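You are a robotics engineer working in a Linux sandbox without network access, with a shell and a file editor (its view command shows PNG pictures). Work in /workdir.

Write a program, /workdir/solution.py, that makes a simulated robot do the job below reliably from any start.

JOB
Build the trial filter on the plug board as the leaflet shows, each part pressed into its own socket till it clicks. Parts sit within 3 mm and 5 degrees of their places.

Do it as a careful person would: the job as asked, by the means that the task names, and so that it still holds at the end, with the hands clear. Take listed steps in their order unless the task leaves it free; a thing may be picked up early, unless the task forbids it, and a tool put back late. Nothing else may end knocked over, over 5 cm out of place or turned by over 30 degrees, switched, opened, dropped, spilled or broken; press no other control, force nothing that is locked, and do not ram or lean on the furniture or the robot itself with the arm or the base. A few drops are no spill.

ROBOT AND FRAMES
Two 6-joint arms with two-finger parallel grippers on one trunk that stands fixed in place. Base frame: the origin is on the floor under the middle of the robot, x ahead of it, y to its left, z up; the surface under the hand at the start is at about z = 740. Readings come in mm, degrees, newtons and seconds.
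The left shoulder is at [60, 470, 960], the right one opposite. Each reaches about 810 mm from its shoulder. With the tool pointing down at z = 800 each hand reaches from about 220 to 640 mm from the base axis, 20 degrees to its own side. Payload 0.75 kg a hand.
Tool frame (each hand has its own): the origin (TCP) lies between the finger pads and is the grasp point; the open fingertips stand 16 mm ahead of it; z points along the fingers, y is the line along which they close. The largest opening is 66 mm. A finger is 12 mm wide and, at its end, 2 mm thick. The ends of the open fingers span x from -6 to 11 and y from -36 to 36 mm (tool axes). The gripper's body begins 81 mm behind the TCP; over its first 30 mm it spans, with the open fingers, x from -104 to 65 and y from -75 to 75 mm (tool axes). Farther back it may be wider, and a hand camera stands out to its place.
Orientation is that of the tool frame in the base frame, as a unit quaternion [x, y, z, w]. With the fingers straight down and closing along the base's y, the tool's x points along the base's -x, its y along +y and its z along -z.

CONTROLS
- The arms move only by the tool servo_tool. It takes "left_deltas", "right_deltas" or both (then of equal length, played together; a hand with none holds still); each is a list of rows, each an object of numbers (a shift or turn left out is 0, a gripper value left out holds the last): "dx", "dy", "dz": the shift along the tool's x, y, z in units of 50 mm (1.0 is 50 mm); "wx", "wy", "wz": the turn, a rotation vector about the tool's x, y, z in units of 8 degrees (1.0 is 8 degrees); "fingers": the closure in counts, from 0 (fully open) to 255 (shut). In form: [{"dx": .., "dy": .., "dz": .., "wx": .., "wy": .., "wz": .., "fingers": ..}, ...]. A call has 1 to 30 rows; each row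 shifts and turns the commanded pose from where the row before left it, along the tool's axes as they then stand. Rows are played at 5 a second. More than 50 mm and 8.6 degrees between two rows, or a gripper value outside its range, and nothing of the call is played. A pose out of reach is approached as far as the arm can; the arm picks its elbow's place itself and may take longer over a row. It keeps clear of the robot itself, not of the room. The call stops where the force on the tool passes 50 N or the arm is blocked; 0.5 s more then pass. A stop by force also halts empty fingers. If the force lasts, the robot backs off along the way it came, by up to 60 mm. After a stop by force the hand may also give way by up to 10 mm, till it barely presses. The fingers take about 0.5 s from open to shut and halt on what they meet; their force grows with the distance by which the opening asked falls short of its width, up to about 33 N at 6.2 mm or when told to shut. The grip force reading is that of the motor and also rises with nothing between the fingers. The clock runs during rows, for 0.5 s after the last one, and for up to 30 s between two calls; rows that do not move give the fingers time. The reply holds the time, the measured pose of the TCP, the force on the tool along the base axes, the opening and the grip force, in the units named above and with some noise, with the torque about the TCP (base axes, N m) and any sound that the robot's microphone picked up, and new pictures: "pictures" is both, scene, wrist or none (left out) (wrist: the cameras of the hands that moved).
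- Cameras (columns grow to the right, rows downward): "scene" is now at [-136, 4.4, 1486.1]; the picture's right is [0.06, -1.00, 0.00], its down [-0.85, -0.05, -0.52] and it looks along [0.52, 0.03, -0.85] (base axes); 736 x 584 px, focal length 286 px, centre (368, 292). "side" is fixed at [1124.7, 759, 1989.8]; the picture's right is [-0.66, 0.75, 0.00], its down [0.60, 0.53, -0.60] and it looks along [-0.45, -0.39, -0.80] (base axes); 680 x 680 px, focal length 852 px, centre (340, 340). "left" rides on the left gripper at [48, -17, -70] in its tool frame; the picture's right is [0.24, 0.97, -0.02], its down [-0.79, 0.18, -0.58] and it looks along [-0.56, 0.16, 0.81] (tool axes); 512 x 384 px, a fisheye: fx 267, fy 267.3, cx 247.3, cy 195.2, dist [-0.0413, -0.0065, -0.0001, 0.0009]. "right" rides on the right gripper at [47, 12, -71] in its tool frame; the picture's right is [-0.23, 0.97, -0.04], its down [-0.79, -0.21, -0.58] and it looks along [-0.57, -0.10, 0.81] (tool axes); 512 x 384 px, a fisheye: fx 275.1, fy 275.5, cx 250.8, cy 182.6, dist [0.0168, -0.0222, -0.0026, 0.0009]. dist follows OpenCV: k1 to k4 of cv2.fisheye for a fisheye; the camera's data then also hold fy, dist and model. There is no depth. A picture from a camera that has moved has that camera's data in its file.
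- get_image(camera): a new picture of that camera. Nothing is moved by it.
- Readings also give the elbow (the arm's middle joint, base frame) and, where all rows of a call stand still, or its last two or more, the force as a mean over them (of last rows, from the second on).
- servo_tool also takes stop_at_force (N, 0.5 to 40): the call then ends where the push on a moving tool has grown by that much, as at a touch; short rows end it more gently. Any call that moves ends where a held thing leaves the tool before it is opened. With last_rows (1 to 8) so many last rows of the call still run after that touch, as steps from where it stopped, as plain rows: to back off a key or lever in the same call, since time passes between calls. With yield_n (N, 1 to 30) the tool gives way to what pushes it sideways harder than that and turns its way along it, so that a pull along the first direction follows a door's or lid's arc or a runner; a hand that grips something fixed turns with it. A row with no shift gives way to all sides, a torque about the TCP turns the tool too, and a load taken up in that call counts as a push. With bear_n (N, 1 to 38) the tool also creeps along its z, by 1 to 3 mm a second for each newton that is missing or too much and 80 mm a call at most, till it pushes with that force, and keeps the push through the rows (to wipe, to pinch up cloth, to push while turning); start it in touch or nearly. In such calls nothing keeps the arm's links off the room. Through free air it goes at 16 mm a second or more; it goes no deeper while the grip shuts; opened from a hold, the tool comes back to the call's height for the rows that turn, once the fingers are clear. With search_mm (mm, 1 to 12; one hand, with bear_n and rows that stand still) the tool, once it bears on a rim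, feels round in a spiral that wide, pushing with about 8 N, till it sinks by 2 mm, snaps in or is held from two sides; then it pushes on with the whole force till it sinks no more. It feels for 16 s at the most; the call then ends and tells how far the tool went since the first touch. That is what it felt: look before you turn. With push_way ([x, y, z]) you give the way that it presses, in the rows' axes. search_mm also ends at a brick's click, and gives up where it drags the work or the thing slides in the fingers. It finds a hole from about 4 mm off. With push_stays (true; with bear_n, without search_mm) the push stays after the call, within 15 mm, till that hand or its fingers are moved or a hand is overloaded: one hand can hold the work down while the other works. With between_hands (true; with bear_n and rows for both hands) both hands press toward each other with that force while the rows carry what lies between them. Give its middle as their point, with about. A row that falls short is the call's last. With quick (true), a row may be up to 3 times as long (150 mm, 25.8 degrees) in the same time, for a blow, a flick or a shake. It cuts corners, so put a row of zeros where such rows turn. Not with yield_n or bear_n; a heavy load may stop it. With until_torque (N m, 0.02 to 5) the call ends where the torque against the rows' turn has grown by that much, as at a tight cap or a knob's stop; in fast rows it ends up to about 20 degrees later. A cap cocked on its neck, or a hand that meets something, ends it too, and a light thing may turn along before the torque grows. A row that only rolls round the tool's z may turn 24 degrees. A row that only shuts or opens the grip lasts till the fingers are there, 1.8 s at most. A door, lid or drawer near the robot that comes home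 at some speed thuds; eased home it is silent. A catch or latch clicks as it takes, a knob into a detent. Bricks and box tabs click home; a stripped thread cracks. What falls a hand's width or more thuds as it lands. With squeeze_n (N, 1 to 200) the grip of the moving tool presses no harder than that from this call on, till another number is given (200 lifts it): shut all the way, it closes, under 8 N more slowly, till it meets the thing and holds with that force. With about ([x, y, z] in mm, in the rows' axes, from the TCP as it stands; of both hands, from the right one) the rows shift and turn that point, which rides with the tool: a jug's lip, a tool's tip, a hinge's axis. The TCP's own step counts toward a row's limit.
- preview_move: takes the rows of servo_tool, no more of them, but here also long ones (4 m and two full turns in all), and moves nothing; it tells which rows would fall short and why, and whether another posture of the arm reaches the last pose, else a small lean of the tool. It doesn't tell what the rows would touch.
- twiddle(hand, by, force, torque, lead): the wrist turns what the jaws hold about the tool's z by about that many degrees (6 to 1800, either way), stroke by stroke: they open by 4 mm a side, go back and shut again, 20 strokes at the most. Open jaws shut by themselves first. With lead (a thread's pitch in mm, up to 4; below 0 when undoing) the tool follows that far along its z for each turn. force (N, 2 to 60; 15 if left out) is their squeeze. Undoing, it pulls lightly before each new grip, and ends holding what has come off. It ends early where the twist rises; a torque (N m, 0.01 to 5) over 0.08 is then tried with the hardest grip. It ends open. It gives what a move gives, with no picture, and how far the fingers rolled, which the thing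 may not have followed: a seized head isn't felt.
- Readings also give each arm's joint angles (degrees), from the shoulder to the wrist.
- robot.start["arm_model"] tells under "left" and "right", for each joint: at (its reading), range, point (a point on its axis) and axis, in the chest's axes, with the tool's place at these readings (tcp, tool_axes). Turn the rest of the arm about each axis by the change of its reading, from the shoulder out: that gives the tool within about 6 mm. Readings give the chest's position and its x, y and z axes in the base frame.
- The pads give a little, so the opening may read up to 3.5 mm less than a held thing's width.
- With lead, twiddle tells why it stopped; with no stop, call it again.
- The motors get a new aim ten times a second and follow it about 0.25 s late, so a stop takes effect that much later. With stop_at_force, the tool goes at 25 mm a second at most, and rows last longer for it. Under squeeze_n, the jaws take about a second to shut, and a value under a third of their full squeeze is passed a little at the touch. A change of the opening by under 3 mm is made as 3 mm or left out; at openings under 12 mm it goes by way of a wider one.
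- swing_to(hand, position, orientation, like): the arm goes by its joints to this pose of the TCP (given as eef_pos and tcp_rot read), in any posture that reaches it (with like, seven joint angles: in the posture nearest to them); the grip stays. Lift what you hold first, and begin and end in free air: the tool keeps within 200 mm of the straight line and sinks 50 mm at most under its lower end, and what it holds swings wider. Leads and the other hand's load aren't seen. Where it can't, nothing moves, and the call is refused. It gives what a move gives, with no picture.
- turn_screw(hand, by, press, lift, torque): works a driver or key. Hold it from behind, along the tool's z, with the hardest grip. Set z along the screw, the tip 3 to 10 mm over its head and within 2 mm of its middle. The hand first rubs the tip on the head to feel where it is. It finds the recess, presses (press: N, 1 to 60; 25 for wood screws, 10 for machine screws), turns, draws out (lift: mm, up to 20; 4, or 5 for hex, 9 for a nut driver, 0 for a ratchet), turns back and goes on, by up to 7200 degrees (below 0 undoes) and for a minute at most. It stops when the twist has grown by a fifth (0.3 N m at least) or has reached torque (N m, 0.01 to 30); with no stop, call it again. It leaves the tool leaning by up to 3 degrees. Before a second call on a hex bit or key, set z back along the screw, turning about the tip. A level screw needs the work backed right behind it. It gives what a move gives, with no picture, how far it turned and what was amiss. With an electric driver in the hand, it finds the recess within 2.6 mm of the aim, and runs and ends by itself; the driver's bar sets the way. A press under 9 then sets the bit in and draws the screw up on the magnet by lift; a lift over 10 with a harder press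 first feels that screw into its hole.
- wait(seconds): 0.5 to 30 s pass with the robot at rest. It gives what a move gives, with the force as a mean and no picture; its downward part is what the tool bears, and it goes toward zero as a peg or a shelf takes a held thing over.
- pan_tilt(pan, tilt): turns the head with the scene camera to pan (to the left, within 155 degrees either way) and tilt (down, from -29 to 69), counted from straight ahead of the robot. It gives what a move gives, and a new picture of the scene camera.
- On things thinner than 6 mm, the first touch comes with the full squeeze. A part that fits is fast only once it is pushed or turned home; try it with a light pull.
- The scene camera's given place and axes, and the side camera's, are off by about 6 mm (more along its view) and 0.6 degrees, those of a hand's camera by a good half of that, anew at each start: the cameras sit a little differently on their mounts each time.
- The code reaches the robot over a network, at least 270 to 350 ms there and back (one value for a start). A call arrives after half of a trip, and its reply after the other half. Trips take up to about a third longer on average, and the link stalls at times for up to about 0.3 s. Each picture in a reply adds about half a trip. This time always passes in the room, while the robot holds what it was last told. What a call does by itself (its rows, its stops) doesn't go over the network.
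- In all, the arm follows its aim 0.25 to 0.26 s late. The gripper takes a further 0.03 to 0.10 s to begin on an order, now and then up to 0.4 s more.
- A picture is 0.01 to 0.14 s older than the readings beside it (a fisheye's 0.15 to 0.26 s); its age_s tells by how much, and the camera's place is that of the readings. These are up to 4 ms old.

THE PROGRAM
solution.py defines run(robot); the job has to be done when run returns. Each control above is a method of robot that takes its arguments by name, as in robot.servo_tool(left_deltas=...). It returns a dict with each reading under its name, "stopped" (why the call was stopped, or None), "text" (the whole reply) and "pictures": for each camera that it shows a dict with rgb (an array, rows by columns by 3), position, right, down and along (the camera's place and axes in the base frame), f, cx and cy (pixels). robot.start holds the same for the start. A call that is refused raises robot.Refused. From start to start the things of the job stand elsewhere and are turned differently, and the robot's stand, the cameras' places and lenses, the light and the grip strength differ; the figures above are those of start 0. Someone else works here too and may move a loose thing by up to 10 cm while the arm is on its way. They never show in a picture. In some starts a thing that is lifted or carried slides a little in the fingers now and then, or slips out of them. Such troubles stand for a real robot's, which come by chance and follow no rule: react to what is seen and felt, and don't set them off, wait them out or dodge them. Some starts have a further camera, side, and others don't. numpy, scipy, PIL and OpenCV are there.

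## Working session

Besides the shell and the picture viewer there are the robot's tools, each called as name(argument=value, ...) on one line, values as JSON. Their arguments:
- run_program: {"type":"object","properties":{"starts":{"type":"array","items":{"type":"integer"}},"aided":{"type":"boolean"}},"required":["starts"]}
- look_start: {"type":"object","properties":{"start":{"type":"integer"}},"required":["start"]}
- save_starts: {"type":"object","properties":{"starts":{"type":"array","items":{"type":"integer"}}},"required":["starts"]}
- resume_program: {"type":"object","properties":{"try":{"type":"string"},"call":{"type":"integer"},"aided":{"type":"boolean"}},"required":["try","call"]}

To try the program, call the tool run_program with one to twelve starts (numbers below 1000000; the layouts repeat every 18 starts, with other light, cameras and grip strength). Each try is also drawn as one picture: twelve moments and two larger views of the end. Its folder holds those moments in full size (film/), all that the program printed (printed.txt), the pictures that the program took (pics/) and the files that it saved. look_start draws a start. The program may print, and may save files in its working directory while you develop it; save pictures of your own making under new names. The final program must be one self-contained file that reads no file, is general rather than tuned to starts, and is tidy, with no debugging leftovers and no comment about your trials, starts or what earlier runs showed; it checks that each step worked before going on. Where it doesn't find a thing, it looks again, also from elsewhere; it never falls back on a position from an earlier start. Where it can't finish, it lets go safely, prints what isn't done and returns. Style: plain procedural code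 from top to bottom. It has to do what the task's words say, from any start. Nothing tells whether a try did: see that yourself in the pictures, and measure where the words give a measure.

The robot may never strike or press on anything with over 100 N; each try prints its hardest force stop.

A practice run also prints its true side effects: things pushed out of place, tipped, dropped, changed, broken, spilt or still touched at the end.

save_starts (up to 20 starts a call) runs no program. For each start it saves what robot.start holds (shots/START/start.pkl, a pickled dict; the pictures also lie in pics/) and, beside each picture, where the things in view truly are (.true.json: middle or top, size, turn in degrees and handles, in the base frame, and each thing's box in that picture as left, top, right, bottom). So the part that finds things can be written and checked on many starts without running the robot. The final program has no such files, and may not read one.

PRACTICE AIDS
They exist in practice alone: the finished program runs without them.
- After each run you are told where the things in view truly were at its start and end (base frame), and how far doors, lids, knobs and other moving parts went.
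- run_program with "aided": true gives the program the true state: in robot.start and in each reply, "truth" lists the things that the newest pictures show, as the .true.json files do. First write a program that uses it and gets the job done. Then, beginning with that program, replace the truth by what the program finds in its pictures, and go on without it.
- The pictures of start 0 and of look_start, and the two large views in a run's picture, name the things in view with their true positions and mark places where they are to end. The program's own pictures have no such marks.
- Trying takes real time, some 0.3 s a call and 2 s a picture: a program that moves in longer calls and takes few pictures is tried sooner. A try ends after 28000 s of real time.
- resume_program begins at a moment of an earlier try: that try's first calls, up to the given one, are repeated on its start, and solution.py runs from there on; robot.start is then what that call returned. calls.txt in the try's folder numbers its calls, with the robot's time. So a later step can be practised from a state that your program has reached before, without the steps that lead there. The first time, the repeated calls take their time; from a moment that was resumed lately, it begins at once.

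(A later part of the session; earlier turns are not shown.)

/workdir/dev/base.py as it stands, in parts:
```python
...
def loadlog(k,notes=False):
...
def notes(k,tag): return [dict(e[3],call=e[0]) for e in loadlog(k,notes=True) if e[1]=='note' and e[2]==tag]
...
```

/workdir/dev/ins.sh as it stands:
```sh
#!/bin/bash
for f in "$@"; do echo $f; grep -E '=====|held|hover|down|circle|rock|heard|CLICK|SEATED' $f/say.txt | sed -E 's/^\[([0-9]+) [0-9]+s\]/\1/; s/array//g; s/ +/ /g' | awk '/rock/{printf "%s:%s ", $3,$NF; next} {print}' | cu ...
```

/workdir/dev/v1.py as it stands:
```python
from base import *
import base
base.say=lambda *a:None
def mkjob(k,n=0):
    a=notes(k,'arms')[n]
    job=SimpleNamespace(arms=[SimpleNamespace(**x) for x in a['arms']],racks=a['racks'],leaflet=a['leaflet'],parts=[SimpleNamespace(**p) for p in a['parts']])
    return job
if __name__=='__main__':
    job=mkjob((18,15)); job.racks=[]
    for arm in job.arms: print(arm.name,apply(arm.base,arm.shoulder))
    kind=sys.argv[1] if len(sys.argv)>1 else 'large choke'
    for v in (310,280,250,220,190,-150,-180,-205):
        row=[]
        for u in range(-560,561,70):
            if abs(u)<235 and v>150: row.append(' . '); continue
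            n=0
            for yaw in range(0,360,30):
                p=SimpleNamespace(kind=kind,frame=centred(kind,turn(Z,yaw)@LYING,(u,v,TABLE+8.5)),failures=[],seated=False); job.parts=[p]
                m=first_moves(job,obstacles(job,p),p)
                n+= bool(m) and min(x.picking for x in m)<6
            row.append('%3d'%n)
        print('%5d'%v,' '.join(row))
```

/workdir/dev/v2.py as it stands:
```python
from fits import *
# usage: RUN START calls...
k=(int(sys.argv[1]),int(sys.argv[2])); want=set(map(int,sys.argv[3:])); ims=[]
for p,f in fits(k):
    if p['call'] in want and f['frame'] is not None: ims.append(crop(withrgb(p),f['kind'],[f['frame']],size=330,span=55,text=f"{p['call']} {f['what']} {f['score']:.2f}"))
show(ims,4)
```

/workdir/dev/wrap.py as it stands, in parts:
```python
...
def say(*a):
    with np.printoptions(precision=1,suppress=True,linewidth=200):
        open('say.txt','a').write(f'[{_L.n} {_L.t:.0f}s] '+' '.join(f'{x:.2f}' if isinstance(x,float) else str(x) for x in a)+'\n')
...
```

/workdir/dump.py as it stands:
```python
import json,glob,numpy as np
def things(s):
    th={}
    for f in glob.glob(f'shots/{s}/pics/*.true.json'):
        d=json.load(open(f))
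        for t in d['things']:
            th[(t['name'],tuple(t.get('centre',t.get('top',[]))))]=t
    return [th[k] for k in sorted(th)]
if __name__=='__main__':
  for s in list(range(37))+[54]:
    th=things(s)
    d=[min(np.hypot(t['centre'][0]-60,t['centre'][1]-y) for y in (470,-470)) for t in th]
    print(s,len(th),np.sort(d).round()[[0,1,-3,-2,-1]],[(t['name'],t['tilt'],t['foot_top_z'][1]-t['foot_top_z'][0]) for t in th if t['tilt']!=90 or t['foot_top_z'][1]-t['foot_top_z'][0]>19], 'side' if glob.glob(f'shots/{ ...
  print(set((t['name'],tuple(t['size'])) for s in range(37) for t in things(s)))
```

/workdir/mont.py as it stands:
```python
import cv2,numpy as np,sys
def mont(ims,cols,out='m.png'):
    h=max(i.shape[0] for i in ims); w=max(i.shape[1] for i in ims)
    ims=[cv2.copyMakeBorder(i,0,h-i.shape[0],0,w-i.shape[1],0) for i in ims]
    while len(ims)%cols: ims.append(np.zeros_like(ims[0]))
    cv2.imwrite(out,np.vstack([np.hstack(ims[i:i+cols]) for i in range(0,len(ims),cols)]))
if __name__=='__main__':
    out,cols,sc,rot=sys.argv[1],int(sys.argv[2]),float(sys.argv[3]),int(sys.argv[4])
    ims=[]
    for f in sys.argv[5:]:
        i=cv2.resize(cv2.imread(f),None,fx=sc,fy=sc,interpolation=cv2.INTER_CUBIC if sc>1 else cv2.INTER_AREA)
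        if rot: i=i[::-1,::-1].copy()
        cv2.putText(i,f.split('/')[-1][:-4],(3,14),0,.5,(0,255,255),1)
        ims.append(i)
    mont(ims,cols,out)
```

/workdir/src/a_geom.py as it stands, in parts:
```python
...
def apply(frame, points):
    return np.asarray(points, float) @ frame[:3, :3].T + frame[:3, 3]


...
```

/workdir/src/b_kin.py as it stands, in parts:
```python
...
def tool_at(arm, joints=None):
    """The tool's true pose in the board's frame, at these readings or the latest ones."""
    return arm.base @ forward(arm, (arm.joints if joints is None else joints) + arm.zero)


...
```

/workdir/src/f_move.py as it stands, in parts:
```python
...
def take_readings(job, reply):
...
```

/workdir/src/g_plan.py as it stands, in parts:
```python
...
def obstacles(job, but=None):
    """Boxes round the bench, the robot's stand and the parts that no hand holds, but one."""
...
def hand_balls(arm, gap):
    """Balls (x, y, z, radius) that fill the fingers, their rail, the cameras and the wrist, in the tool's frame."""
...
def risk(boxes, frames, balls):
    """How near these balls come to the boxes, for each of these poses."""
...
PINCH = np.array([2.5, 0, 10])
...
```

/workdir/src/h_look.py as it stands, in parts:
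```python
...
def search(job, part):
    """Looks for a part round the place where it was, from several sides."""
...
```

```bash
cd /workdir && cat > dev/seg.sh <<'EOF'
#!/bin/bash
# seg.sh runs/X from to
awk -v a=$2 -v b=$3 '{n=substr($1,2)+0; if(n>=a&&n<=b) print}' $1/say.txt | grep -v -E 'settle|snap |look ' | sed -E 's/^\[([0-9]+) [0-9]+s\]/\1/; s/array//g; s/ +/ /g' | cut -c1-220
EOF
chmod +x dev/seg.sh; dev/seg.sh runs/019_start22 2087 2121; echo; dev/seg.sh runs/019_start22 2470 2494; echo; dev/seg.sh runs/019_start54 304 321; echo; dev/seg.sh runs/019_start24 612 623;echo; dev/seg.sh runs/019_start25 1040 1122
```

```text
2096 reached [ 1.6 1.3 -0.6] [-4.1 -2.4 2. ]
2097 shut 32.80 34.00 [ 2.3 1.8 -0.4]
2099 held 0.92 [-0.1 -0.1 -0. 0. 0.2 -0. ]
2107 hover [ 0.8 0.4 21.4] [ 3.3 3.9 -3. ]
2108 down [ 2.9 0.5 13.2] [-10.1 -11.7 11.5]
2109 circle 1.50 [ 2.3 0.5 10.9] [-8.1 -9. 8.2]
2110 bear [ -0. -0. -23.] miss [-1. -0.3 -7. ] [-0.5 0.6 -0.1] F [ 3.8 1.7 20.4] [ 0.2 -0.2 0.1]
2110 rock 13 [-0.1 0. 0.9]
2111 bear [ -0. -0. -25.6] miss [-0.9 -0. 0.8] [-0.2 0.3 -0.3] F [-4.7 -6.1 26.9] [ 0.2 -0.1 0.2]
2111 rock 23 [-0. 0.3 0.8]
2112 bear [ -0. -0. -28.7] miss [-1. -0. 0.6] [-0.3 0.3 -0.3] F [-3.5 -6.4 30.6] [ 0.4 -0.2 0.4]
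2112 rock 30 [-0.1 0.2 0.6]
2113 bear [ -0. -0. -33.1] miss [-1.1 0.1 0.6] [-0.2 0. -0.2] F [-4.1 -4.2 38.6] [ 0.1 -0.2 -0. ]
2113 rock 35 [-0.2 0.4 0.6]
2114 bear [ -0. -0. -33.4] miss [-0.9 0.2 0.5] [-0.2 0.3 -0.2] F [-2.6 -3.8 37.7] [ 0.1 -0.3 0.1]
2114 rock 39 [-0. 0.5 0.5]
2115 bear [ -0. -0. -35.7] miss [-1.1 0.1 0.5] [-0.2 -0.1 -0.3] F [ 0. -0.4 39.2] [-0.2 -0. -0.2]
2115 rock 40 [-0.2 0.4 0.5]
2116 bear [0. 0. 0.] miss [ 0.1 -0.6 0.5] [-0.3 -0. -0.3] F [-4.4 -6.6 4.8] [0.3 0. 0.3]
2116 NO CLICK
2117 held 0.34 [-0.2 -0.1 -0.1 -0. -0.1 0. ]
2118 !! {'stopped': 'stopped in row 5 (left hand): the arm was blocked; the commanded pose is now the measured one'}
2120 !! {'stopped': 'stopped in row 6 (left hand): the held thing left the tool; the commanded pose is now the measured one'}
2120 DROPPED [-51.8 1.9 38.8]

2472 laid [ 0.9 -3.7 0.2]
2475 locate film capacitor 0.72 [ 0.8 -3. -0. 0. 0. -1.1]
2475 plan ('right', 68, 46, 0.4, 0.9, False)
2479 reached [-0.7 -0.6 1.3] [ 2.2 -3. 3.8]
2480 shut 33.00 34.00 [-1. 0.6 1.8]
2482 held 1.18 [-1. -0.1 -0.1 0. 1.4 -0. ]
2484 hover [-0.2 -0.4 20.1] [ 2.3 -3.4 0.9]
2485 down [-0.4 0. 9.9] [ 5.9 -3.6 7.8]
2486 bear [ -0. -0. -23.] miss [ 0.9 0. -0.9] [-0.3 -0.5 -0.3] F [-3.8 7. 16.6] [0. 0.1 0.2]
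2486 rock 13 [0.7 0.2 6. ]
2487 bear [ -0. -0. -29.4] miss [1. 0.1 2.7] [-0.1 -0.4 -0.2] F [-6.6 5.6 22.6] [0.1 0.2 0.1]
2487 rock 23 [0.8 0.2 5.7]
2488 bear [ -0. -0. -36.7] miss [1.6 0.1 0.4] [ 0. -0.7 -0.3] F [-7.5 7.4 27.1] [ 0.2 0.3 -0. ]
2488 rock 30 [1.4 0.2 3.1]
2489 bear [ -0. -0. -44.6] miss [2.4 0.1 0.2] [ 0. -1. -0.2] F [-6.1 6. 36.6] [-0. -0.6 0.1]
2489 rock 35 [2.2 0.2 0.3]
2490 bear [ -0. -0. -46.9] miss [2.4 0.2 0.2] [ 0. -1. -0.3] F [-6. 8.7 42.3] [-0.1 -0.8 0.2]
2490 rock 39 [2.2 0.3 0.2]
2491 bear [ -0. -0. -44.7] miss [2.4 0.2 0.2] [-0. -1. -0.4] F [-7.1 7.3 37.4] [-0.1 -1.1 0.1]
2491 rock 40 [2.3 0.4 0.2]
2492 bear [0. 0. 0.] miss [-0.2 -0.3 0.5] [-0.1 -0.8 -0.2] F [-3.4 1.3 -7.5] [ 0.2 -0.4 -0.2]
2492 NO CLICK
2493 held 0.18 [-5.2 -0.1 5.7 0. 0.5 0. ]
2494 !! {'stopped': 'stopped in row 4 (right hand): the held thing left the tool; the commanded pose is now the measured one'}
2494 DROPPED [110.5 0.3 77.9]

304 held 1.21 [-0.7 0.1 -0.2 0. 0.6 0. ]
312 hover [-0.5 -1.1 19.7] [-2.2 -1.6 0.9]
313 down [ 0.3 0.5 12.1] [-9.7 -9.4 7.9]
314 bear [ -0. -0. -23.] miss [-0.8 -0.5 -4.7] [ 0.1 0.5 -0. ] F [ 4.3 5.1 19. ] [-0.1 -0.3 -0.1]
314 rock 13 [-0.7 -0.3 4.4]
315 bear [ -0. -0. -27.] miss [-1.1 -0.3 1.4] [ 0.3 0.3 -0.2] F [ 1.5 -0.7 23.4] [ 0.1 -0.1 0.2]
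315 rock 23 [-1. -0. 2.8]
316 bear [ -0. -0. -33.6] miss [-1.4 -0.3 -2.2] [0.2 0.5 0.1] F [ 3.2 4.6 27.5] [-0.4 -0.2 -0.2]
316 rock 30 [-1.4 -0.1 -2.2]
317 bear [ -0. -0. -41.] miss [-1.6 -0.4 -2.3] [0. 0.6 0.2] F [ 5.1 5.2 35.5] [-0.2 -0.3 0. ]
317 rock 35 [-1.5 -0.1 -2.3]
318 bear [ -0. -0. -44.5] miss [-1.5 -0.3 -2.3] [-0. 0.6 0.2] F [ 7.4 8. 36.7] [-0.3 -0.3 -0.2]
318 rock 39 [-1.4 -0.1 -2.3]
319 bear [ -0. -0. -47.8] miss [-1.4 -0.3 -2.4] [0. 0.6 0.2] F [ 7. 7.2 38.5] [-0.4 -0.2 -0.2]
319 rock 40 [-1.4 -0.1 -2.4]
320 bear [0. 0. 0.] miss [-0.2 -0.1 0.4] [0. 0.3 0.1] F [-2.4 -2. 3.4] [0. 0.1 0.1]
320 NO CLICK
321 held 0.47 [-6.7 0.6 -1.7 -0. -9.2 0. ]

613 held 1.22 [-0.7 0.1 -0.1 -0. 1. -0. ]
617 hover [ 0.1 0. 20.9] [-8.1 -2.5 0.8]
618 down [-0.6 0.4 10.9] [ 2.4 -0.1 5. ]
619 bear [ -0. -0. -23.] miss [-1.1 1. -3.2] [ 0. -1. -0.] F [10. 4.1 18.7] [ 0.2 -0.3 0. ]
619 rock 13 [-1.5 1. 4.6]
620 !! {'heard': 'snap'}
620 bear [ -0. -0. -27.3] miss [-1.2 1.1 -0.8] [-0.2 -1.1 0.1] F [ 4.5 4.7 21.9] [ 0.3 -0.3 -0.1]
620 rock 23 [-1.5 1.1 0.8]
621 bear [0. 0. 0.] miss [ 0.9 -0.8 -0.5] [-0. -1. -0.1] F [10.7 4.7 -2.6] [ 0. -0.2 0.1]
621 SEATED
623 !! {'stopped': 'stopped in row 5 (left hand): the force on the tool passed its limit at 50 N (the readings are from after the stop); the commanded pose is now the measured one'}
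623 RESULT 11 True
623 RESULT 19 True
623 ===== 18 1 nF capacitor
623 CHECK survey again

1045 reached [-0.2 3.3 -0.5] [ 5.7 -4.3 6. ]
1046 shut 33.00 34.00 [-0.7 4.8 -0.3]
1048 held 1.03 [ 0. -0.3 0.4 0. 0.8 0. ]
1055 hover [ 0.3 -0.2 17.9] [-0. -0.4 0.8]
1056 down [-1.2 2.3 13.5] [ 9.5 -10.1 21. ]
1057 circle 1.50 [-1.5 4. 13.2] [ 4.9 -7.8 7. ]
1058 circle 3 [-1.8 5.4 13. ] [ 6.2 -9.9 19.2]
1059 held 0.89 [-0.6 -0.3 0.2 0. 7.5 0. ]
1067 hover [ 1.1 0.7 18. ] [-3.1 2. -2.4]
1068 down [-1.4 3.2 13.8] [10.5 -8.4 21. ]
1069 circle 1.50 [-1.1 4. 13.3] [ 7.3 -10.4 11.5]
1070 circle 3 [0.2 4.3 9.1] [ 5.9 -6.8 12.2]
1071 bear [ -0. -0. -23.] miss [ 0.8 2.2 -1.1] [-0.7 0.3 0.1] F [ 7.7 -7.5 29. ] [ 0.1 -0.2 0.1]
1071 rock 13 [1. 3.9 5. ]
1072 bear [ -0. -0. -17.] miss [0.6 2. 2.8] [-0.4 0.4 0.1] F [ 6.6 -9. 29.2] [ 0.2 -0.2 -0.1]
1072 rock 23 [0.8 3.8 4.8]
1073 bear [ -0. -0. -17.9] miss [0.6 2.1 2.8] [-0.4 0.4 0.1] F [ 8.1 -9.2 27.1] [ 0.2 -0.2 0. ]
1073 rock 30 [0.8 3.8 4.7]
1074 bear [ -0. -0. -25.8] miss [0.7 2.2 2.9] [-0.3 0.4 0.1] F [ 9.5 -8.8 35.7] [ 0.2 -0.2 -0. ]
1074 rock 35 [1. 3.9 4.6]
1075 bear [ -0. -0. -29.2] miss [0.5 2. 2.9] [-0.4 0.3 0.1] F [ 8.5 -7.3 39.6] [ 0.2 -0.1 0.2]
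1075 rock 39 [0.8 3.7 4.5]
1076 bear [ -0. -0. -29.5] miss [0.6 1.9 2.7] [-0.5 0.4 0. ] F [ 8.9 -8.7 38.9] [ 0.2 -0. 0.1]
1076 rock 40 [0.8 3.6 4.2]
1077 bear [0. 0. 0.] miss [-0.6 -0.2 -0.2] [-0.6 0.4 0.1] F [ 11.4 -17.3 15.6] [-0.1 -0.1 0.1]
1077 NO CLICK
1078 held 0.92 [-2.5 -0.2 0.3 -0. 10.4 0. ]
1086 hover [ 0.4 -1.9 17.6] [ 3.4 -1.7 0.5]
1087 down [-2.6 4.4 13.2] [10.3 -9.6 20.6]
1088 circle 1.50 [-2.8 5. 13. ] [ 1.2 -1.3 5.4]
1089 circle 3 [-1.8 2.8 12.8] [ 5.3 -8.5 17.7]
1090 held 0.78 [-4. -0.7 0.3 0. 24.1 0. ]
1093 laid [-1.6 3.5 5. ]
1096 locate earth link 0.70 [-2. -0.6 -0. 0.1 -0. 0.2]
1096 plan ('right', 72, 46, 0.2, 0.3, False)
1102 reached [-2.3 0.6 -0.8] [ 4.3 -5.1 5. ]
1103 shut 33.00 34.00 [-2. 1. -0.8]
1105 held 1.05 [-0.5 -0.1 0.2 0. 0.3 0. ]
1113 hover [-3.8 -3. 15.6] [ 1.5 -0.4 -2. ]
1114 down [-6.8 1.6 14.6] [ 3.5 -9.9 19.7]
1115 circle 1.50 [-0.6 7.5 14.5] [-1. -0.4 0. ]
1116 circle 3 [-0.1 5.1 11. ] [1.2 0.5 9.5]
1117 bear [ -0. -0. -23.] miss [ 0.3 1.4 -2.5] [-0.8 0.6 0.2] F [-0.5 -0.3 22.5] [0.2 0.1 0.1]
1117 rock 13 [0.5 3.4 5.6]
1118 bear [ -0. -0. -23.5] miss [0.2 1.4 2.9] [-0.5 0.7 0.2] F [ 2.2 -4.9 30.4] [ 0.2 -0.1 0. ]
1118 rock 23 [0.5 3.4 5.5]
1119 bear [ -0. -0. -23.1] miss [0.2 1.5 2.8] [-0.5 0.7 0.2] F [ 7.4 -6.3 32.3] [0.1 0. 0.1]
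1119 rock 30 [0.4 3.5 5.3]
1120 bear [ -0. -0. -25.7] miss [0.3 1.4 3. ] [-0.5 0.7 0.1] F [ 5.9 -5.4 30.4] [0.1 0.1 0.2]
1120 rock 35 [0.5 3.4 5.3]
1121 !! {'heard': 'snap'}
1121 bear [ -0. -0. -34.3] miss [ 0.6 -0.3 -4.3] [-1.3 0.5 0.4] F [-3.7 0.7 27.7] [ 0.1 -0.2 -0.1]
1121 rock 39 [ 0.9 1.7 -2. ]
1122 bear [0. 0. 0.] miss [-0.7 -0.2 -0.1] [-1.2 0.6 0.4] F [ 4.4 -10.3 5.6] [-0.4 -0.2 -0. ]
1122 SEATED
```

```bash
cd /workdir/dev && cat > v3.py <<'EOF'
from base import *
k=(int(sys.argv[1]),int(sys.argv[2])); a,b=int(sys.argv[3]),int(sys.argv[4])
for e in loadlog(k):
    if a<=e[0]<=b:
        r=e[3]; h='left' if 'left_deltas' in e[2] or e[2].get('hand')=='left' else 'right'
        print(e[0],e[1],len(e[2].get(h+'_deltas',[])),r['time'],r[h+'_eef_pos'],r[h+'_ft_force'],r[h+'_finger_gap'],r[h+'_grasp_force'],r[h+'_joint angles'],r.get('heard'),r['stopped'] and r['stopped'][:60])
EOF
python v3.py 19 22 2107 2121;  python v3.py 19 22 2129 2135; python v3.py 19 24 619 624; python v3.py 19 25 1048 1058; python v2.py 19 22 2099 2117 2122 2125 2140 2154 2482 2493 2496 2499 2500 2503
```

```text
2107 servo_tool 2 4958.1 [430.0, -17.2, 808.2] [3.8, -3.4, -3.0] 32.8 32.9 [42.4, 47.2, 0.0, 79.4, 66.9, 36.8, -95.9] None None
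2108 servo_tool 6 4960.2 [430.6, -19.0, 799.9] [-11.5, 10.4, 11.5] 32.8 33.0 [42.3, 48.7, 0.0, 78.4, 68.2, 37.3, -96.7] None None
2109 servo_tool 13 4963.7 [430.5, -18.7, 797.6] [-8.8, 8.3, 8.2] 32.8 32.8 [42.3, 49.0, 0.0, 78.2, 67.4, 37.4, -96.4] None None
2110 servo_tool 11 4966.8 [429.9, -16.3, 787.7] [1.5, -3.9, 20.4] 32.8 33.1 [42.4, 49.8, 0.0, 78.5, 67.5, 36.6, -97.1] None None
2111 servo_tool 11 4970.0 [430.1, -16.3, 787.5] [-6.1, 4.8, 26.9] 32.8 32.5 [42.3, 49.8, 0.0, 78.5, 68.1, 36.7, -97.9] None None
2112 servo_tool 11 4973.1 [430.1, -16.2, 787.4] [-6.5, 3.6, 30.6] 32.8 33.0 [42.3, 49.9, 0.0, 78.5, 68.1, 36.7, -98.0] None None
2113 servo_tool 11 4976.2 [430.2, -16.0, 787.3] [-4.3, 4.1, 38.6] 32.8 33.2 [42.2, 49.9, 0.0, 78.7, 68.8, 36.6, -98.7] None None
2114 servo_tool 11 4979.3 [430.2, -16.2, 787.3] [-3.9, 2.6, 37.7] 32.8 32.8 [42.3, 49.9, 0.0, 78.5, 68.2, 36.6, -98.1] None None
2115 servo_tool 11 4982.5 [430.3, -16.0, 787.2] [-0.6, -0.1, 39.2] 32.8 33.1 [42.2, 49.9, 0.0, 78.8, 69.2, 36.6, -99.1] None None
2116 servo_tool 3 4984.0 [429.7, -16.2, 787.7] [-6.5, 4.6, 4.8] 32.8 33.4 [42.2, 49.8, 0.0, 78.7, 68.8, 36.8, -98.6] None None
2117 servo_tool 8 4986.5 [429.0, -14.4, 789.5] [20.0, -28.5, -18.7] 33.0 33.0 [42.3, 49.2, 0.0, 78.8, 66.2, 36.7, -94.8] None None
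2118 servo_tool 5 4988.9 [429.6, -11.7, 791.9] [1.5, -2.7, -4.9] 33.0 33.1 [42.3, 49.0, 0.0, 77.2, 60.2, 38.2, -87.7] None stopped in row 5 (left hand): the arm was blocked; the comma
2119 swing_to 0 4990.2 [429.6, -11.8, 791.9] [0.9, -2.7, -4.6] 33.0 33.3 [42.3, 49.0, 0.0, 77.2, 60.2, 38.2, -87.8] None None
2120 servo_tool 20 4992.3 [431.7, 4.4, 809.8] [-1.2, 0.2, -2.4] 0.0 24.8 [39.3, 48.8, 0.0, 73.7, 55.8, 49.1, -49.4] None stopped in row 6 (left hand): the held thing left the tool; 
2121 swing_to 0 4993.5 [431.8, 4.7, 809.4] [1.0, -0.1, 0.1] 0.0 24.5 [39.3, 48.8, 0.0, 73.7, 55.6, 49.1, -49.1] None None
2129 servo_tool 5 5019.3 [429.7, -24.5, 796.5] [2.0, -1.0, 1.4] 45.8 0.0 [48.1, 54.7, 0.0, 55.6, 19.6, 55.0, -46.9] None None
2130 servo_tool 2 5020.6 [428.7, -23.3, 793.4] [1.1, -1.0, 0.4] 45.8 0.1 [48.1, 54.7, 0.0, 56.2, 19.8, 54.5, -47.2] None None
2131 servo_tool 1 5021.9 [428.4, -23.4, 793.3] [0.6, 0.4, 4.8] 33.0 33.1 [48.1, 54.7, 0.0, 56.2, 19.8, 54.5, -47.2] None None
2132 servo_tool 5 5024.1 [427.6, -16.6, 803.5] [3.3, -3.1, 0.4] 33.0 32.4 [48.0, 54.7, 0.0, 53.5, 17.7, 60.0, -45.5] None stopped in row 5 (left hand): the arm was blocked; the comma
2133 swing_to 0 5025.2 [427.6, -16.6, 803.5] [1.7, -3.7, -1.0] 33.0 33.1 [48.0, 54.7, 0.0, 53.5, 17.7, 60.0, -45.5] None None
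2134 servo_tool 9 5028.0 [427.2, -15.4, 803.4] [2.6, 0.4, 2.3] 32.8 33.4 [47.5, 51.5, 0.0, 60.7, 21.1, 52.5, -50.9] None None
2135 servo_tool 5 5030.0 [426.0, -16.2, 857.4] [-0.3, 0.9, -3.1] 0.0 24.4 [47.7, 47.0, 0.0, 58.7, 19.4, 58.5, -48.1] None stopped in row 5 (left hand): the held thing left the tool; 
619 servo_tool 11 1531.7 [381.1, -56.7, 792.9] [3.7, -10.1, 18.7] 32.7 32.9 [69.7, 58.9, 0.0, 53.8, -42.7, 60.7, 88.3] None None
620 servo_tool 11 1534.8 [381.3, -56.6, 789.1] [4.4, -4.6, 21.9] 32.7 33.3 [69.6, 59.3, 0.0, 53.7, -42.6, 60.5, 88.5] snap None
621 servo_tool 3 1536.2 [380.5, -57.4, 788.6] [4.5, -10.8, -2.6] 32.7 33.1 [69.8, 59.4, 0.0, 53.6, -42.8, 60.4, 88.5] None None
622 servo_tool 1 1537.9 [380.4, -54.9, 787.1] [1.3, -6.0, -0.3] 40.0 0.4 [69.8, 59.4, 0.0, 54.1, -43.3, 60.6, 88.3] None None
623 servo_tool 5 1539.8 [378.7, -52.0, 791.8] [0.7, -2.2, -1.0] 44.8 1.1 [69.7, 58.6, 0.0, 54.4, -42.3, 61.5, 86.0] None stopped in row 5 (left hand): the force on the tool passed i
624 swing_to 0 1541.2 [378.7, -52.9, 791.7] [1.2, -0.8, -0.8] 44.6 0.0 [69.7, 58.6, 0.0, 54.4, -42.3, 61.3, 86.0] None None
1048 servo_tool 26 2495.3 [369.7, -136.1, 811.3] [-0.1, 1.2, 1.3] 33.0 31.2 [59.4, 26.4, 0.0, 112.8, -58.3, 34.5, 101.1] None None
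1049 servo_tool 4 2497.4 [369.0, -134.7, 810.1] [1.8, 3.3, -1.5] 33.0 30.8 [59.8, 26.7, 0.0, 113.2, -60.6, 34.3, 104.0] None None
1050 servo_tool 2 2498.8 [364.7, -136.7, 807.1] [2.9, 3.3, -1.6] 33.0 31.7 [60.2, 26.7, 0.0, 113.9, -60.8, 34.4, 104.6] None None
1051 servo_tool 2 2500.0 [363.9, -134.3, 811.5] [0.3, -0.6, -3.4] 33.0 30.9 [60.8, 26.4, 0.0, 113.7, -61.5, 35.4, 105.6] None None
1052 servo_tool 2 2501.3 [368.0, -134.8, 810.5] [-0.6, -1.3, -1.9] 33.0 31.1 [59.8, 26.4, 0.0, 113.4, -60.4, 34.0, 103.7] None None
1053 servo_tool 2 2502.6 [368.4, -134.4, 811.2] [1.1, 2.5, -3.4] 33.0 31.0 [59.7, 26.4, 0.0, 113.4, -60.5, 34.0, 104.0] None None
1054 servo_tool 2 2503.9 [365.9, -134.8, 812.7] [1.9, 1.5, -2.1] 33.0 31.0 [60.3, 26.2, 0.0, 113.6, -60.8, 35.0, 104.4] None None
1055 servo_tool 2 2505.2 [364.2, -135.4, 809.0] [-0.4, 0.0, 0.8] 33.0 31.1 [60.6, 26.7, 0.0, 113.8, -61.5, 35.1, 105.7] None None
1056 servo_tool 5 2507.1 [366.8, -134.1, 804.6] [-9.6, -10.1, 20.9] 33.0 31.5 [60.2, 27.4, 0.0, 113.8, -63.0, 33.9, 106.5] None None
1057 servo_tool 14 2510.8 [368.5, -134.2, 804.3] [-7.5, -5.4, 7.0] 33.0 30.8 [59.9, 27.4, 0.0, 113.8, -63.6, 33.3, 107.5] None None
1058 servo_tool 22 2516.1 [369.7, -133.9, 804.1] [-9.6, -6.8, 19.1] 33.0 31.1 [59.8, 27.5, 0.0, 114.0, -64.8, 33.1, 108.6] None None
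```

View /workdir/m.png

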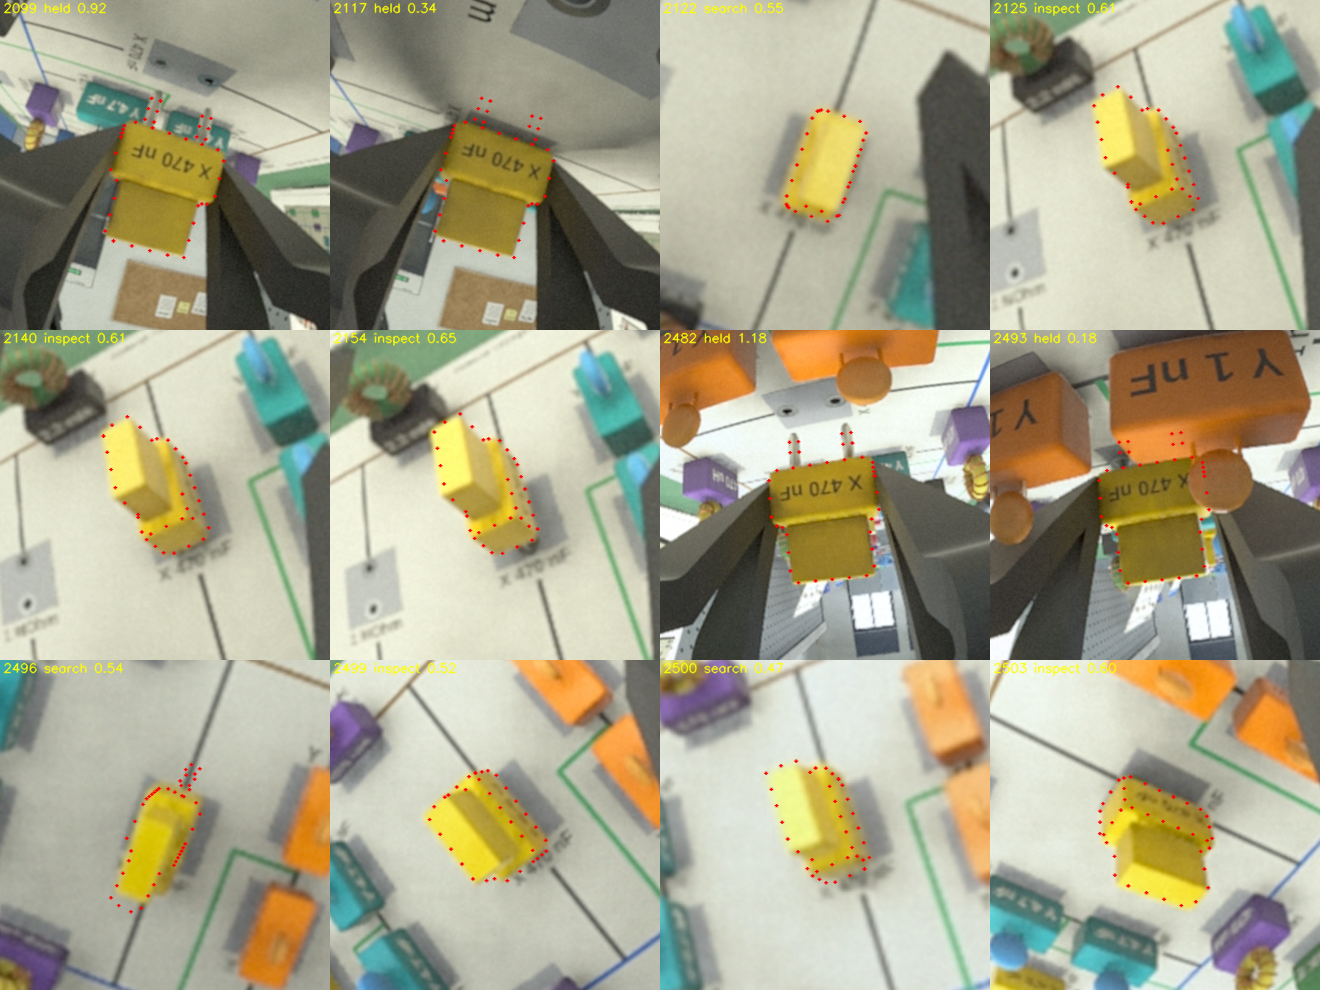

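```bash
cd /workdir/dev && cat > v4.py <<'EOF'
import re,glob,sys,collections,numpy as np
np.set_printoptions(precision=1,suppress=True,linewidth=170)
def vec(s): return np.array(s.split(),float)
R=[]
for d in sorted(sum((glob.glob(f'/workdir/runs/{int(r):03d}_*') for r in sys.argv[1:]),[])):
    cur=None
    for l in open(d+'/say.txt'):
        n=int(l[1:].split()[0])
        if m:=re.search(r'===== \d+ (.*)',l): kind=m[1]
        if m:=re.search(r"plan \('(\w+)', (\d+), (\d+), ([\d.]+)",l): cur=dict(run=d[-12:].split('/')[-1],call=n,kind=kind,arm=m[1],grip=int(m[2]),opening=int(m[3]),cost=float(m[4]),ok=True,gap=None); R.append(cur)
        if m:=re.search(r'reached \[(.*?)\] \[(.*?)\]',l): cur['miss']=vec(m[1]); cur['F']=vec(m[2])
        if m:=re.search(r'shut ([\d.]+) ([\d.]+)',l): cur['gap']=(float(m[1]),float(m[2]))
        if 'PICK FAILED' in l: cur['ok']=False
R=[r for r in R if 'miss' in r and not 75<r['grip']<115]
for t,name in enumerate('WTH'):
    S=[r for r in R if r['grip']//180==t]
    if S: print(name,len(S),'failed',sum(not r['ok'] for r in S),'lateral miss pct',np.percentile([np.hypot(*r['miss'][:2]) for r in S],(50,90,99)),'z',np.percentile([r['miss'][2] for r in S],(1,10,50,90,99)))
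for r in R:
    if not r['ok']: print(*[v for k,v in r.items() if k!='ok'])
EOF
python v4.py 18 19; cd ..; awk '{n=substr($1,2)+0; if(n>=1105&&n<=1113) print}' runs/019_start25/say.txt | cut -c1-140
```

```text
W 542 failed 10 lateral miss pct [1.2 2.6 6.8] z [-3.  -1.1  0.   1.6  5.9]
H 67 failed 11 lateral miss pct [1.4 2.6 3.6] z [-2.3 -1.   0.5  3.2  9.1]
018_start14 54 large choke right 68 46 0.2 (0.0, 34.0) [-1.1 -0.4  0.6] [ 5.2 -2.9  1.7]
018_start14 546 earth link left 449 40 1.1 (32.8, 28.0) [-0.2 -2.   0.9] [-0.7 -1.   5. ]
018_start15 138 large choke right 26 46 0.6 (0.0, 34.0) [-0.4  1.4  1.8] [ 3.5 -8.   1.7]
019_start16 558 varistor right 32 40 1.5 None [-0.6  1.7 14.1] [ 12.6 -28.9  31.5]
019_start16 1072 earth link left 445 40 1.3 (31.1, 28.0) [ 1.  -2.6  3.6] [-2.2  1.2 10.6]
019_start20 146 small choke left 47 40 1.7 None [1.9 2.  6.8] [-8.3 -5.4 23.3]
019_start20 447 varistor left 68 46 0.2 (0.0, 34.0) [2.3 1.3 3.9] [-3.3 -4.   8.5]
019_start21 43 fuse right 452 37 1.8 (0.0, 24.93) [-3.6  1.   5.7] [-4.4 -0.5 14. ]
019_start21 406 4.7 nF capacitor left 25 42 1.7 None [ 4.8  2.6 11.5] [-11.2  -9.7  12.9]
019_start21 615 varistor right 445 52 2.4 None [ 1.6  1.7 15. ] [  4.5 -10.7  24. ]
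019_start22 43 fuse right 35 40 1.2 None [-0.9  2.5 18.5] [  9.5 -11.   32.7]
019_start22 977 film capacitor right 68 46 0.2 None [-1.1 14.8 15.6] [-0.6 -5.6  9.3]
019_start24 246 1 nF capacitor right 433 34 4.0 (17.3, 29.83) [-1.8  0.1  1. ] [ 5.1 -5.3  2. ]
019_start24 256 1 nF capacitor right 433 34 4.0 (17.0, 29.83) [-0.9 -0.4  0.6] [ 3.8 -5.7  0.9]
019_start24 267 1 nF capacitor right 431 34 4.2 (17.0, 29.83) [-1.2 -1.2  1.2] [ 4.3 -4.7  2.9]
019_start24 277 1 nF capacitor right 431 34 8.3 None [-0.8  0.4  5.5] [ 6.2 -7.1  6.2]
019_start24 292 1 nF capacitor right 431 34 9.5 None [-1.8  0.3  5.7] [ 5.4 -5.2  6.5]
019_start24 301 1 nF capacitor right 431 34 9.7 None [-2.3  1.2  6.1] [ 6.4 -8.1  6.2]
019_start25 189 neutral link right 45 46 0.1 (0.0, 34.0) [ 0.3 -1.5  0.9] [-0.3  0.5  0.9]
019_start54 112 line link left 443 40 1.3 (31.2, 28.0) [ 0.4 -0.4  0.2] [-0.5  1.7  5. ]
019_start54 3232 ferrite right 39 42 1.6 None [-7.9  8.  13.5] [ 6.5 -7.4 18.9]
[1105 2625s]    snap right 1105 45 [ 0.1 -0.2  0.3 -0.   0.   0.1]
[1105 2625s] held 1.05 [-0.5 -0.1  0.2  0.   0.3  0. ]
[1106 2627s]    settle [ 2.3  2.7 -4.6] [-10.4   4.1  -0.5   6.7 -13.3 -12.3]
[1107 2629s]    settle [ 1.2 -1.3 -3.6] [ 0.4  4.5 -0.6  3.4  0.8 -3.6]
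[1108 2630s]    settle [ 1.   0.2 -2.5] [ 0.3  4.3 -0.8 -3.6  1.7 -0.6]
[1109 2631s]    settle [-4.9 -2.7 -1.2] [  0.5  -0.6   0.7   4.6 -13.4  -2.5]
[1110 2633s]    settle [-4.9 -1.7 -0.5] [  0.3  -0.8   0.5   0.9 -12.5  -0.3]
[1111 2634s]    settle [-2.3 -0.9  0.1] [ 0.4 -1.2  1.5 -2.4 -6.4  3.5]
[1112 2636s]    settle [ 1.7 -1.1 -3.5] [ 0.3  4.5 -0.3  2.6  2.   1.4]
[1113 2637s] hover [-3.8 -3.  15.6] [ 1.5 -0.4 -2. ]
```

```bash
cd /workdir/dev && cat > v5.py <<'EOF'
from v1 import *
L=loadlog((18,9)); print(L[0][3]['arm_model']['right']['range'])
def state_at(k,call):
    job=mkjob(k); S=[s for s in notes(k,'state') if s['call']<=call]
    job.parts=[SimpleNamespace(**p) for p in S[-1]['parts']]; return job
if __name__=='__main__':
  for s,call,hand in ((16,558,1),(20,146,0),(21,406,0),(21,615,1),(22,43,1),(54,3232,1),(21,43,1)):
    k=(19,s); job=state_at(k,call); arm=job.arms[hand]
    f=[f for f in notes(k,'fit') if f['call']==call][0]
    part=min([p for p in job.parts if p.frame is not None],key=lambda p:np.linalg.norm(p.frame[:3,3]-f['frame'][:3,3])); part.frame=f['frame']
    print('##',s,call,part.kind,part.frame[:3,3],part.frame[:2,2],[r[:2,3].round() for r in job.racks])
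    for e in loadlog(k):
        if call<e[0]<call+9 and e[1]=='servo_tool':
            job.clicked=False; take_readings(job,e[3]); T=tool_at(arm); B=obstacles(job); balls=hand_balls(arm,arm.gap)
            c=[-1.6*np.log(risk([b],T[None],balls)[0]+1e-9) for b in B]; o=np.argsort(c)[:2]
            bi=np.argmax([risk([B[o[0]]],T[None],b[None])[0] for b in balls])
            print(e[0],apply(T,PINCH).round(1),arm.gap,arm.force.round(),(arm.moment/1000).round(1),[(int(i),round(float(c[i]),1)) for i in o],balls[bi][:3].round())
            if np.linalg.norm(arm.force)>14: break
EOF
python v5.py
```

```text
[[-175.0, 175.0], [-104.0, 70.0], [0.0, 0.0], [2.0, 178.0], [-175.0, 175.0], [-105.0, 126.0], [-175.0, 175.0]]
## 16 558 varistor [421.29 124.29 -16.52] [-0.9   0.43] [array([-312.,   -8.]), array([340., -16.])]
559 [409.8 132.3   4.7] 40.0 [-0.  1.  2.] [-0.1 -0.   0.1] [(10, 4.0), (42, 5.6)] [-2. 21. 15.]
560 [411.  126.5  -0.4] 40.0 [-1.  5. -0.] [-0.1  0.1  0. ] [(10, -0.3), (42, 0.7)] [-2. 21. 15.]
561 [411.5 127.9   6.5] 40.0 [-2.  5. -2.] [-0.2  0.   0.1] [(10, 5.9), (42, 7.5)] [-2. 21. 15.]
562 [411.4 129.3  10. ] 40.0 [-2.  5. -3.] [-0. -0. -0.] [(10, 9.2), (0, 33.2)] [ 8. 21. 15.]
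563 [410.3 130.8  -1.5] 42.5 [ 13. -29.  31.] [-0.9  0.3  0.7] [(10, -1.2), (42, 3.0)] [-2. 22. 15.]
## 20 146 small choke [-259.02  -79.94  -16.5 ] [ 0.28 -0.96] [array([-342.,  -14.]), array([340., -14.])]
147 [-255.7  -90.1   10.8] 40.0 [0. 1. 2.] [-0.1  0.1  0. ] [(2, 11.0), (9, 11.4)] [ -2. -21.  15.]
148 [-254.2  -88.5   -8.1] 38.2 [-8. -5. 23.] [-0.2 -0.6 -0.2] [(28, -0.2), (2, 3.2)] [-2. 20. 15.]
## 21 406 4.7 nF capacitor [ -14.15 -165.51  -16.58] [-0.97  0.24] [array([-334.,    2.]), array([340., -14.])]
407 [ -20.8 -162.6   15.8] 41.8 [-3. -1.  1.] [-0.   0.1  0. ] [(3, 11.0), (2, 13.5)] [-10. -63. -86.]
408 [ -22.2 -164.4   12.4] 41.8 [ 4.  1. -3.] [ 0. -0. -0.] [(3, 9.2), (2, 11.1)] [-10. -63. -86.]
409 [ -25.3 -165.3   15. ] 41.8 [ 8.  4. -2.] [ 0.  -0.1 -0. ] [(3, 8.6), (2, 13.8)] [-10. -63. -86.]
410 [ -20.1 -160.5   -0.1] 41.1 [-11. -10.  13.] [0.3 0.1 0.2] [(54, -1.0), (2, 1.2)] [ -2. -22.  15.]
## 21 615 varistor [263.55 -60.92 -16.44] [0.25 0.97] [array([-334.,    2.]), array([340., -14.])]
616 [270.7 -40.1  11.7] 51.8 [-0.  1.  1.] [-0.1 -0.1 -0. ] [(10, 9.8), (2, 32.3)] [ -2. -27.  15.]
617 [271.  -41.1   8.2] 51.8 [ 3. -3.  0.] [ 0. -0.  0.] [(10, 6.2), (2, 31.4)] [  8. -27.  15.]
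618 [269.1 -41.5   9.6] 51.8 [-0. -0. -2.] [ 0.  0. -0.] [(10, 7.7), (2, 30.8)] [  8. -27.  15.]
619 [270.2 -40.   -0.5] 50.7 [  4. -11.  24.] [ 0.2 -0.6 -0.3] [(10, -0.2), (42, 3.5)] [  8. -26.  15.]
## 22 43 fuse [254.73  -8.16 -16.48] [-0.73 -0.68] [array([-344.,    0.]), array([340., -14.])]
44 [247.5 -17.2   9.5] 40.0 [-0. -0.  2.] [-0.1 -0.   0. ] [(2, 8.5), (10, 18.7)] [ 8. 21. 15.]
45 [246.4 -15.6   9.1] 40.0 [ 1. -4.  2.] [-0.1  0.   0. ] [(2, 8.0), (10, 19.2)] [ 8. 21. 15.]
46 [245.6 -13.1   1.9] 38.0 [ 10. -11.  33.] [-0.1  0.7  0.2] [(2, 1.7), (12, 2.3)] [ 8. 20. 15.]
## 54 3232 ferrite [250.78 104.34 -16.61] [0.78 0.62] [array([-352.,   -6.]), array([340., -14.])]
3233 [261.7 109.5  -4.1] 41.4 [ 3. -5.  1.] [-0.  -0.1 -0. ] [(10, 1.4), (35, 1.5)] [ 8. 24.  4.]
3234 [267.4 103.8 -16.4] 41.2 [-8.  8. -0.] [-0.1 -0.1 -0. ] [(35, -7.4), (10, -6.1)] [ -3. -23.   8.]
3235 [268.2 103.3   1.2] 41.4 [-5.  6. -2.] [0.  0.1 0. ] [(10, -2.8), (35, 4.8)] [ 8. 22. 15.]
3236 [254.1 117.9  33.4] 41.4 [ 0. -0. -3.] [-0.   0.1 -0. ] [(4, 33.2), (21, 33.2)] [  8. -22.  15.]
3237 [252.  119.6  33.1] 41.4 [-7.  8. -1.] [-0.1 -0.1 -0. ] [(4, 33.2), (21, 33.2)] [  8. -22.  15.]
3238 [263.4 105.2   0.4] 41.4 [ 3. -4. 10.] [-0.1 -0.   0. ] [(10, 0.5), (35, 4.2)] [ 8. 22. 12.]
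3239 [265.4 103.1  -0.8] 41.8 [-2.  1.  7.] [-0.1 -0.1  0. ] [(10, -1.4), (35, 3.0)] [ 8. 22. 12.]
3240 [264.7 102.3  -2.8] 41.4 [-1.  1. -1.] [ 0.1 -0.   0. ] [(10, -1.3), (35, 1.0)] [ 8. 23.  8.]
## 21 43 fuse [ 300.52 -180.9   -16.47] [-1.    0.03] [array([-334.,    2.]), array([340., -14.])]
44 [ 289.4 -181.2    9. ] 37.0 [-0.  0.  1.] [-0.1 -0.1 -0. ] [(10, 22.5), (2, 33.2)] [ -2. -20.  15.]
45 [ 284.5 -179.5  -10.8] 36.3 [-4. -1. 14.] [-0.2 -0.3 -0.1] [(11, -2.2), (12, 2.0)] [ -2. -19.  15.]
```

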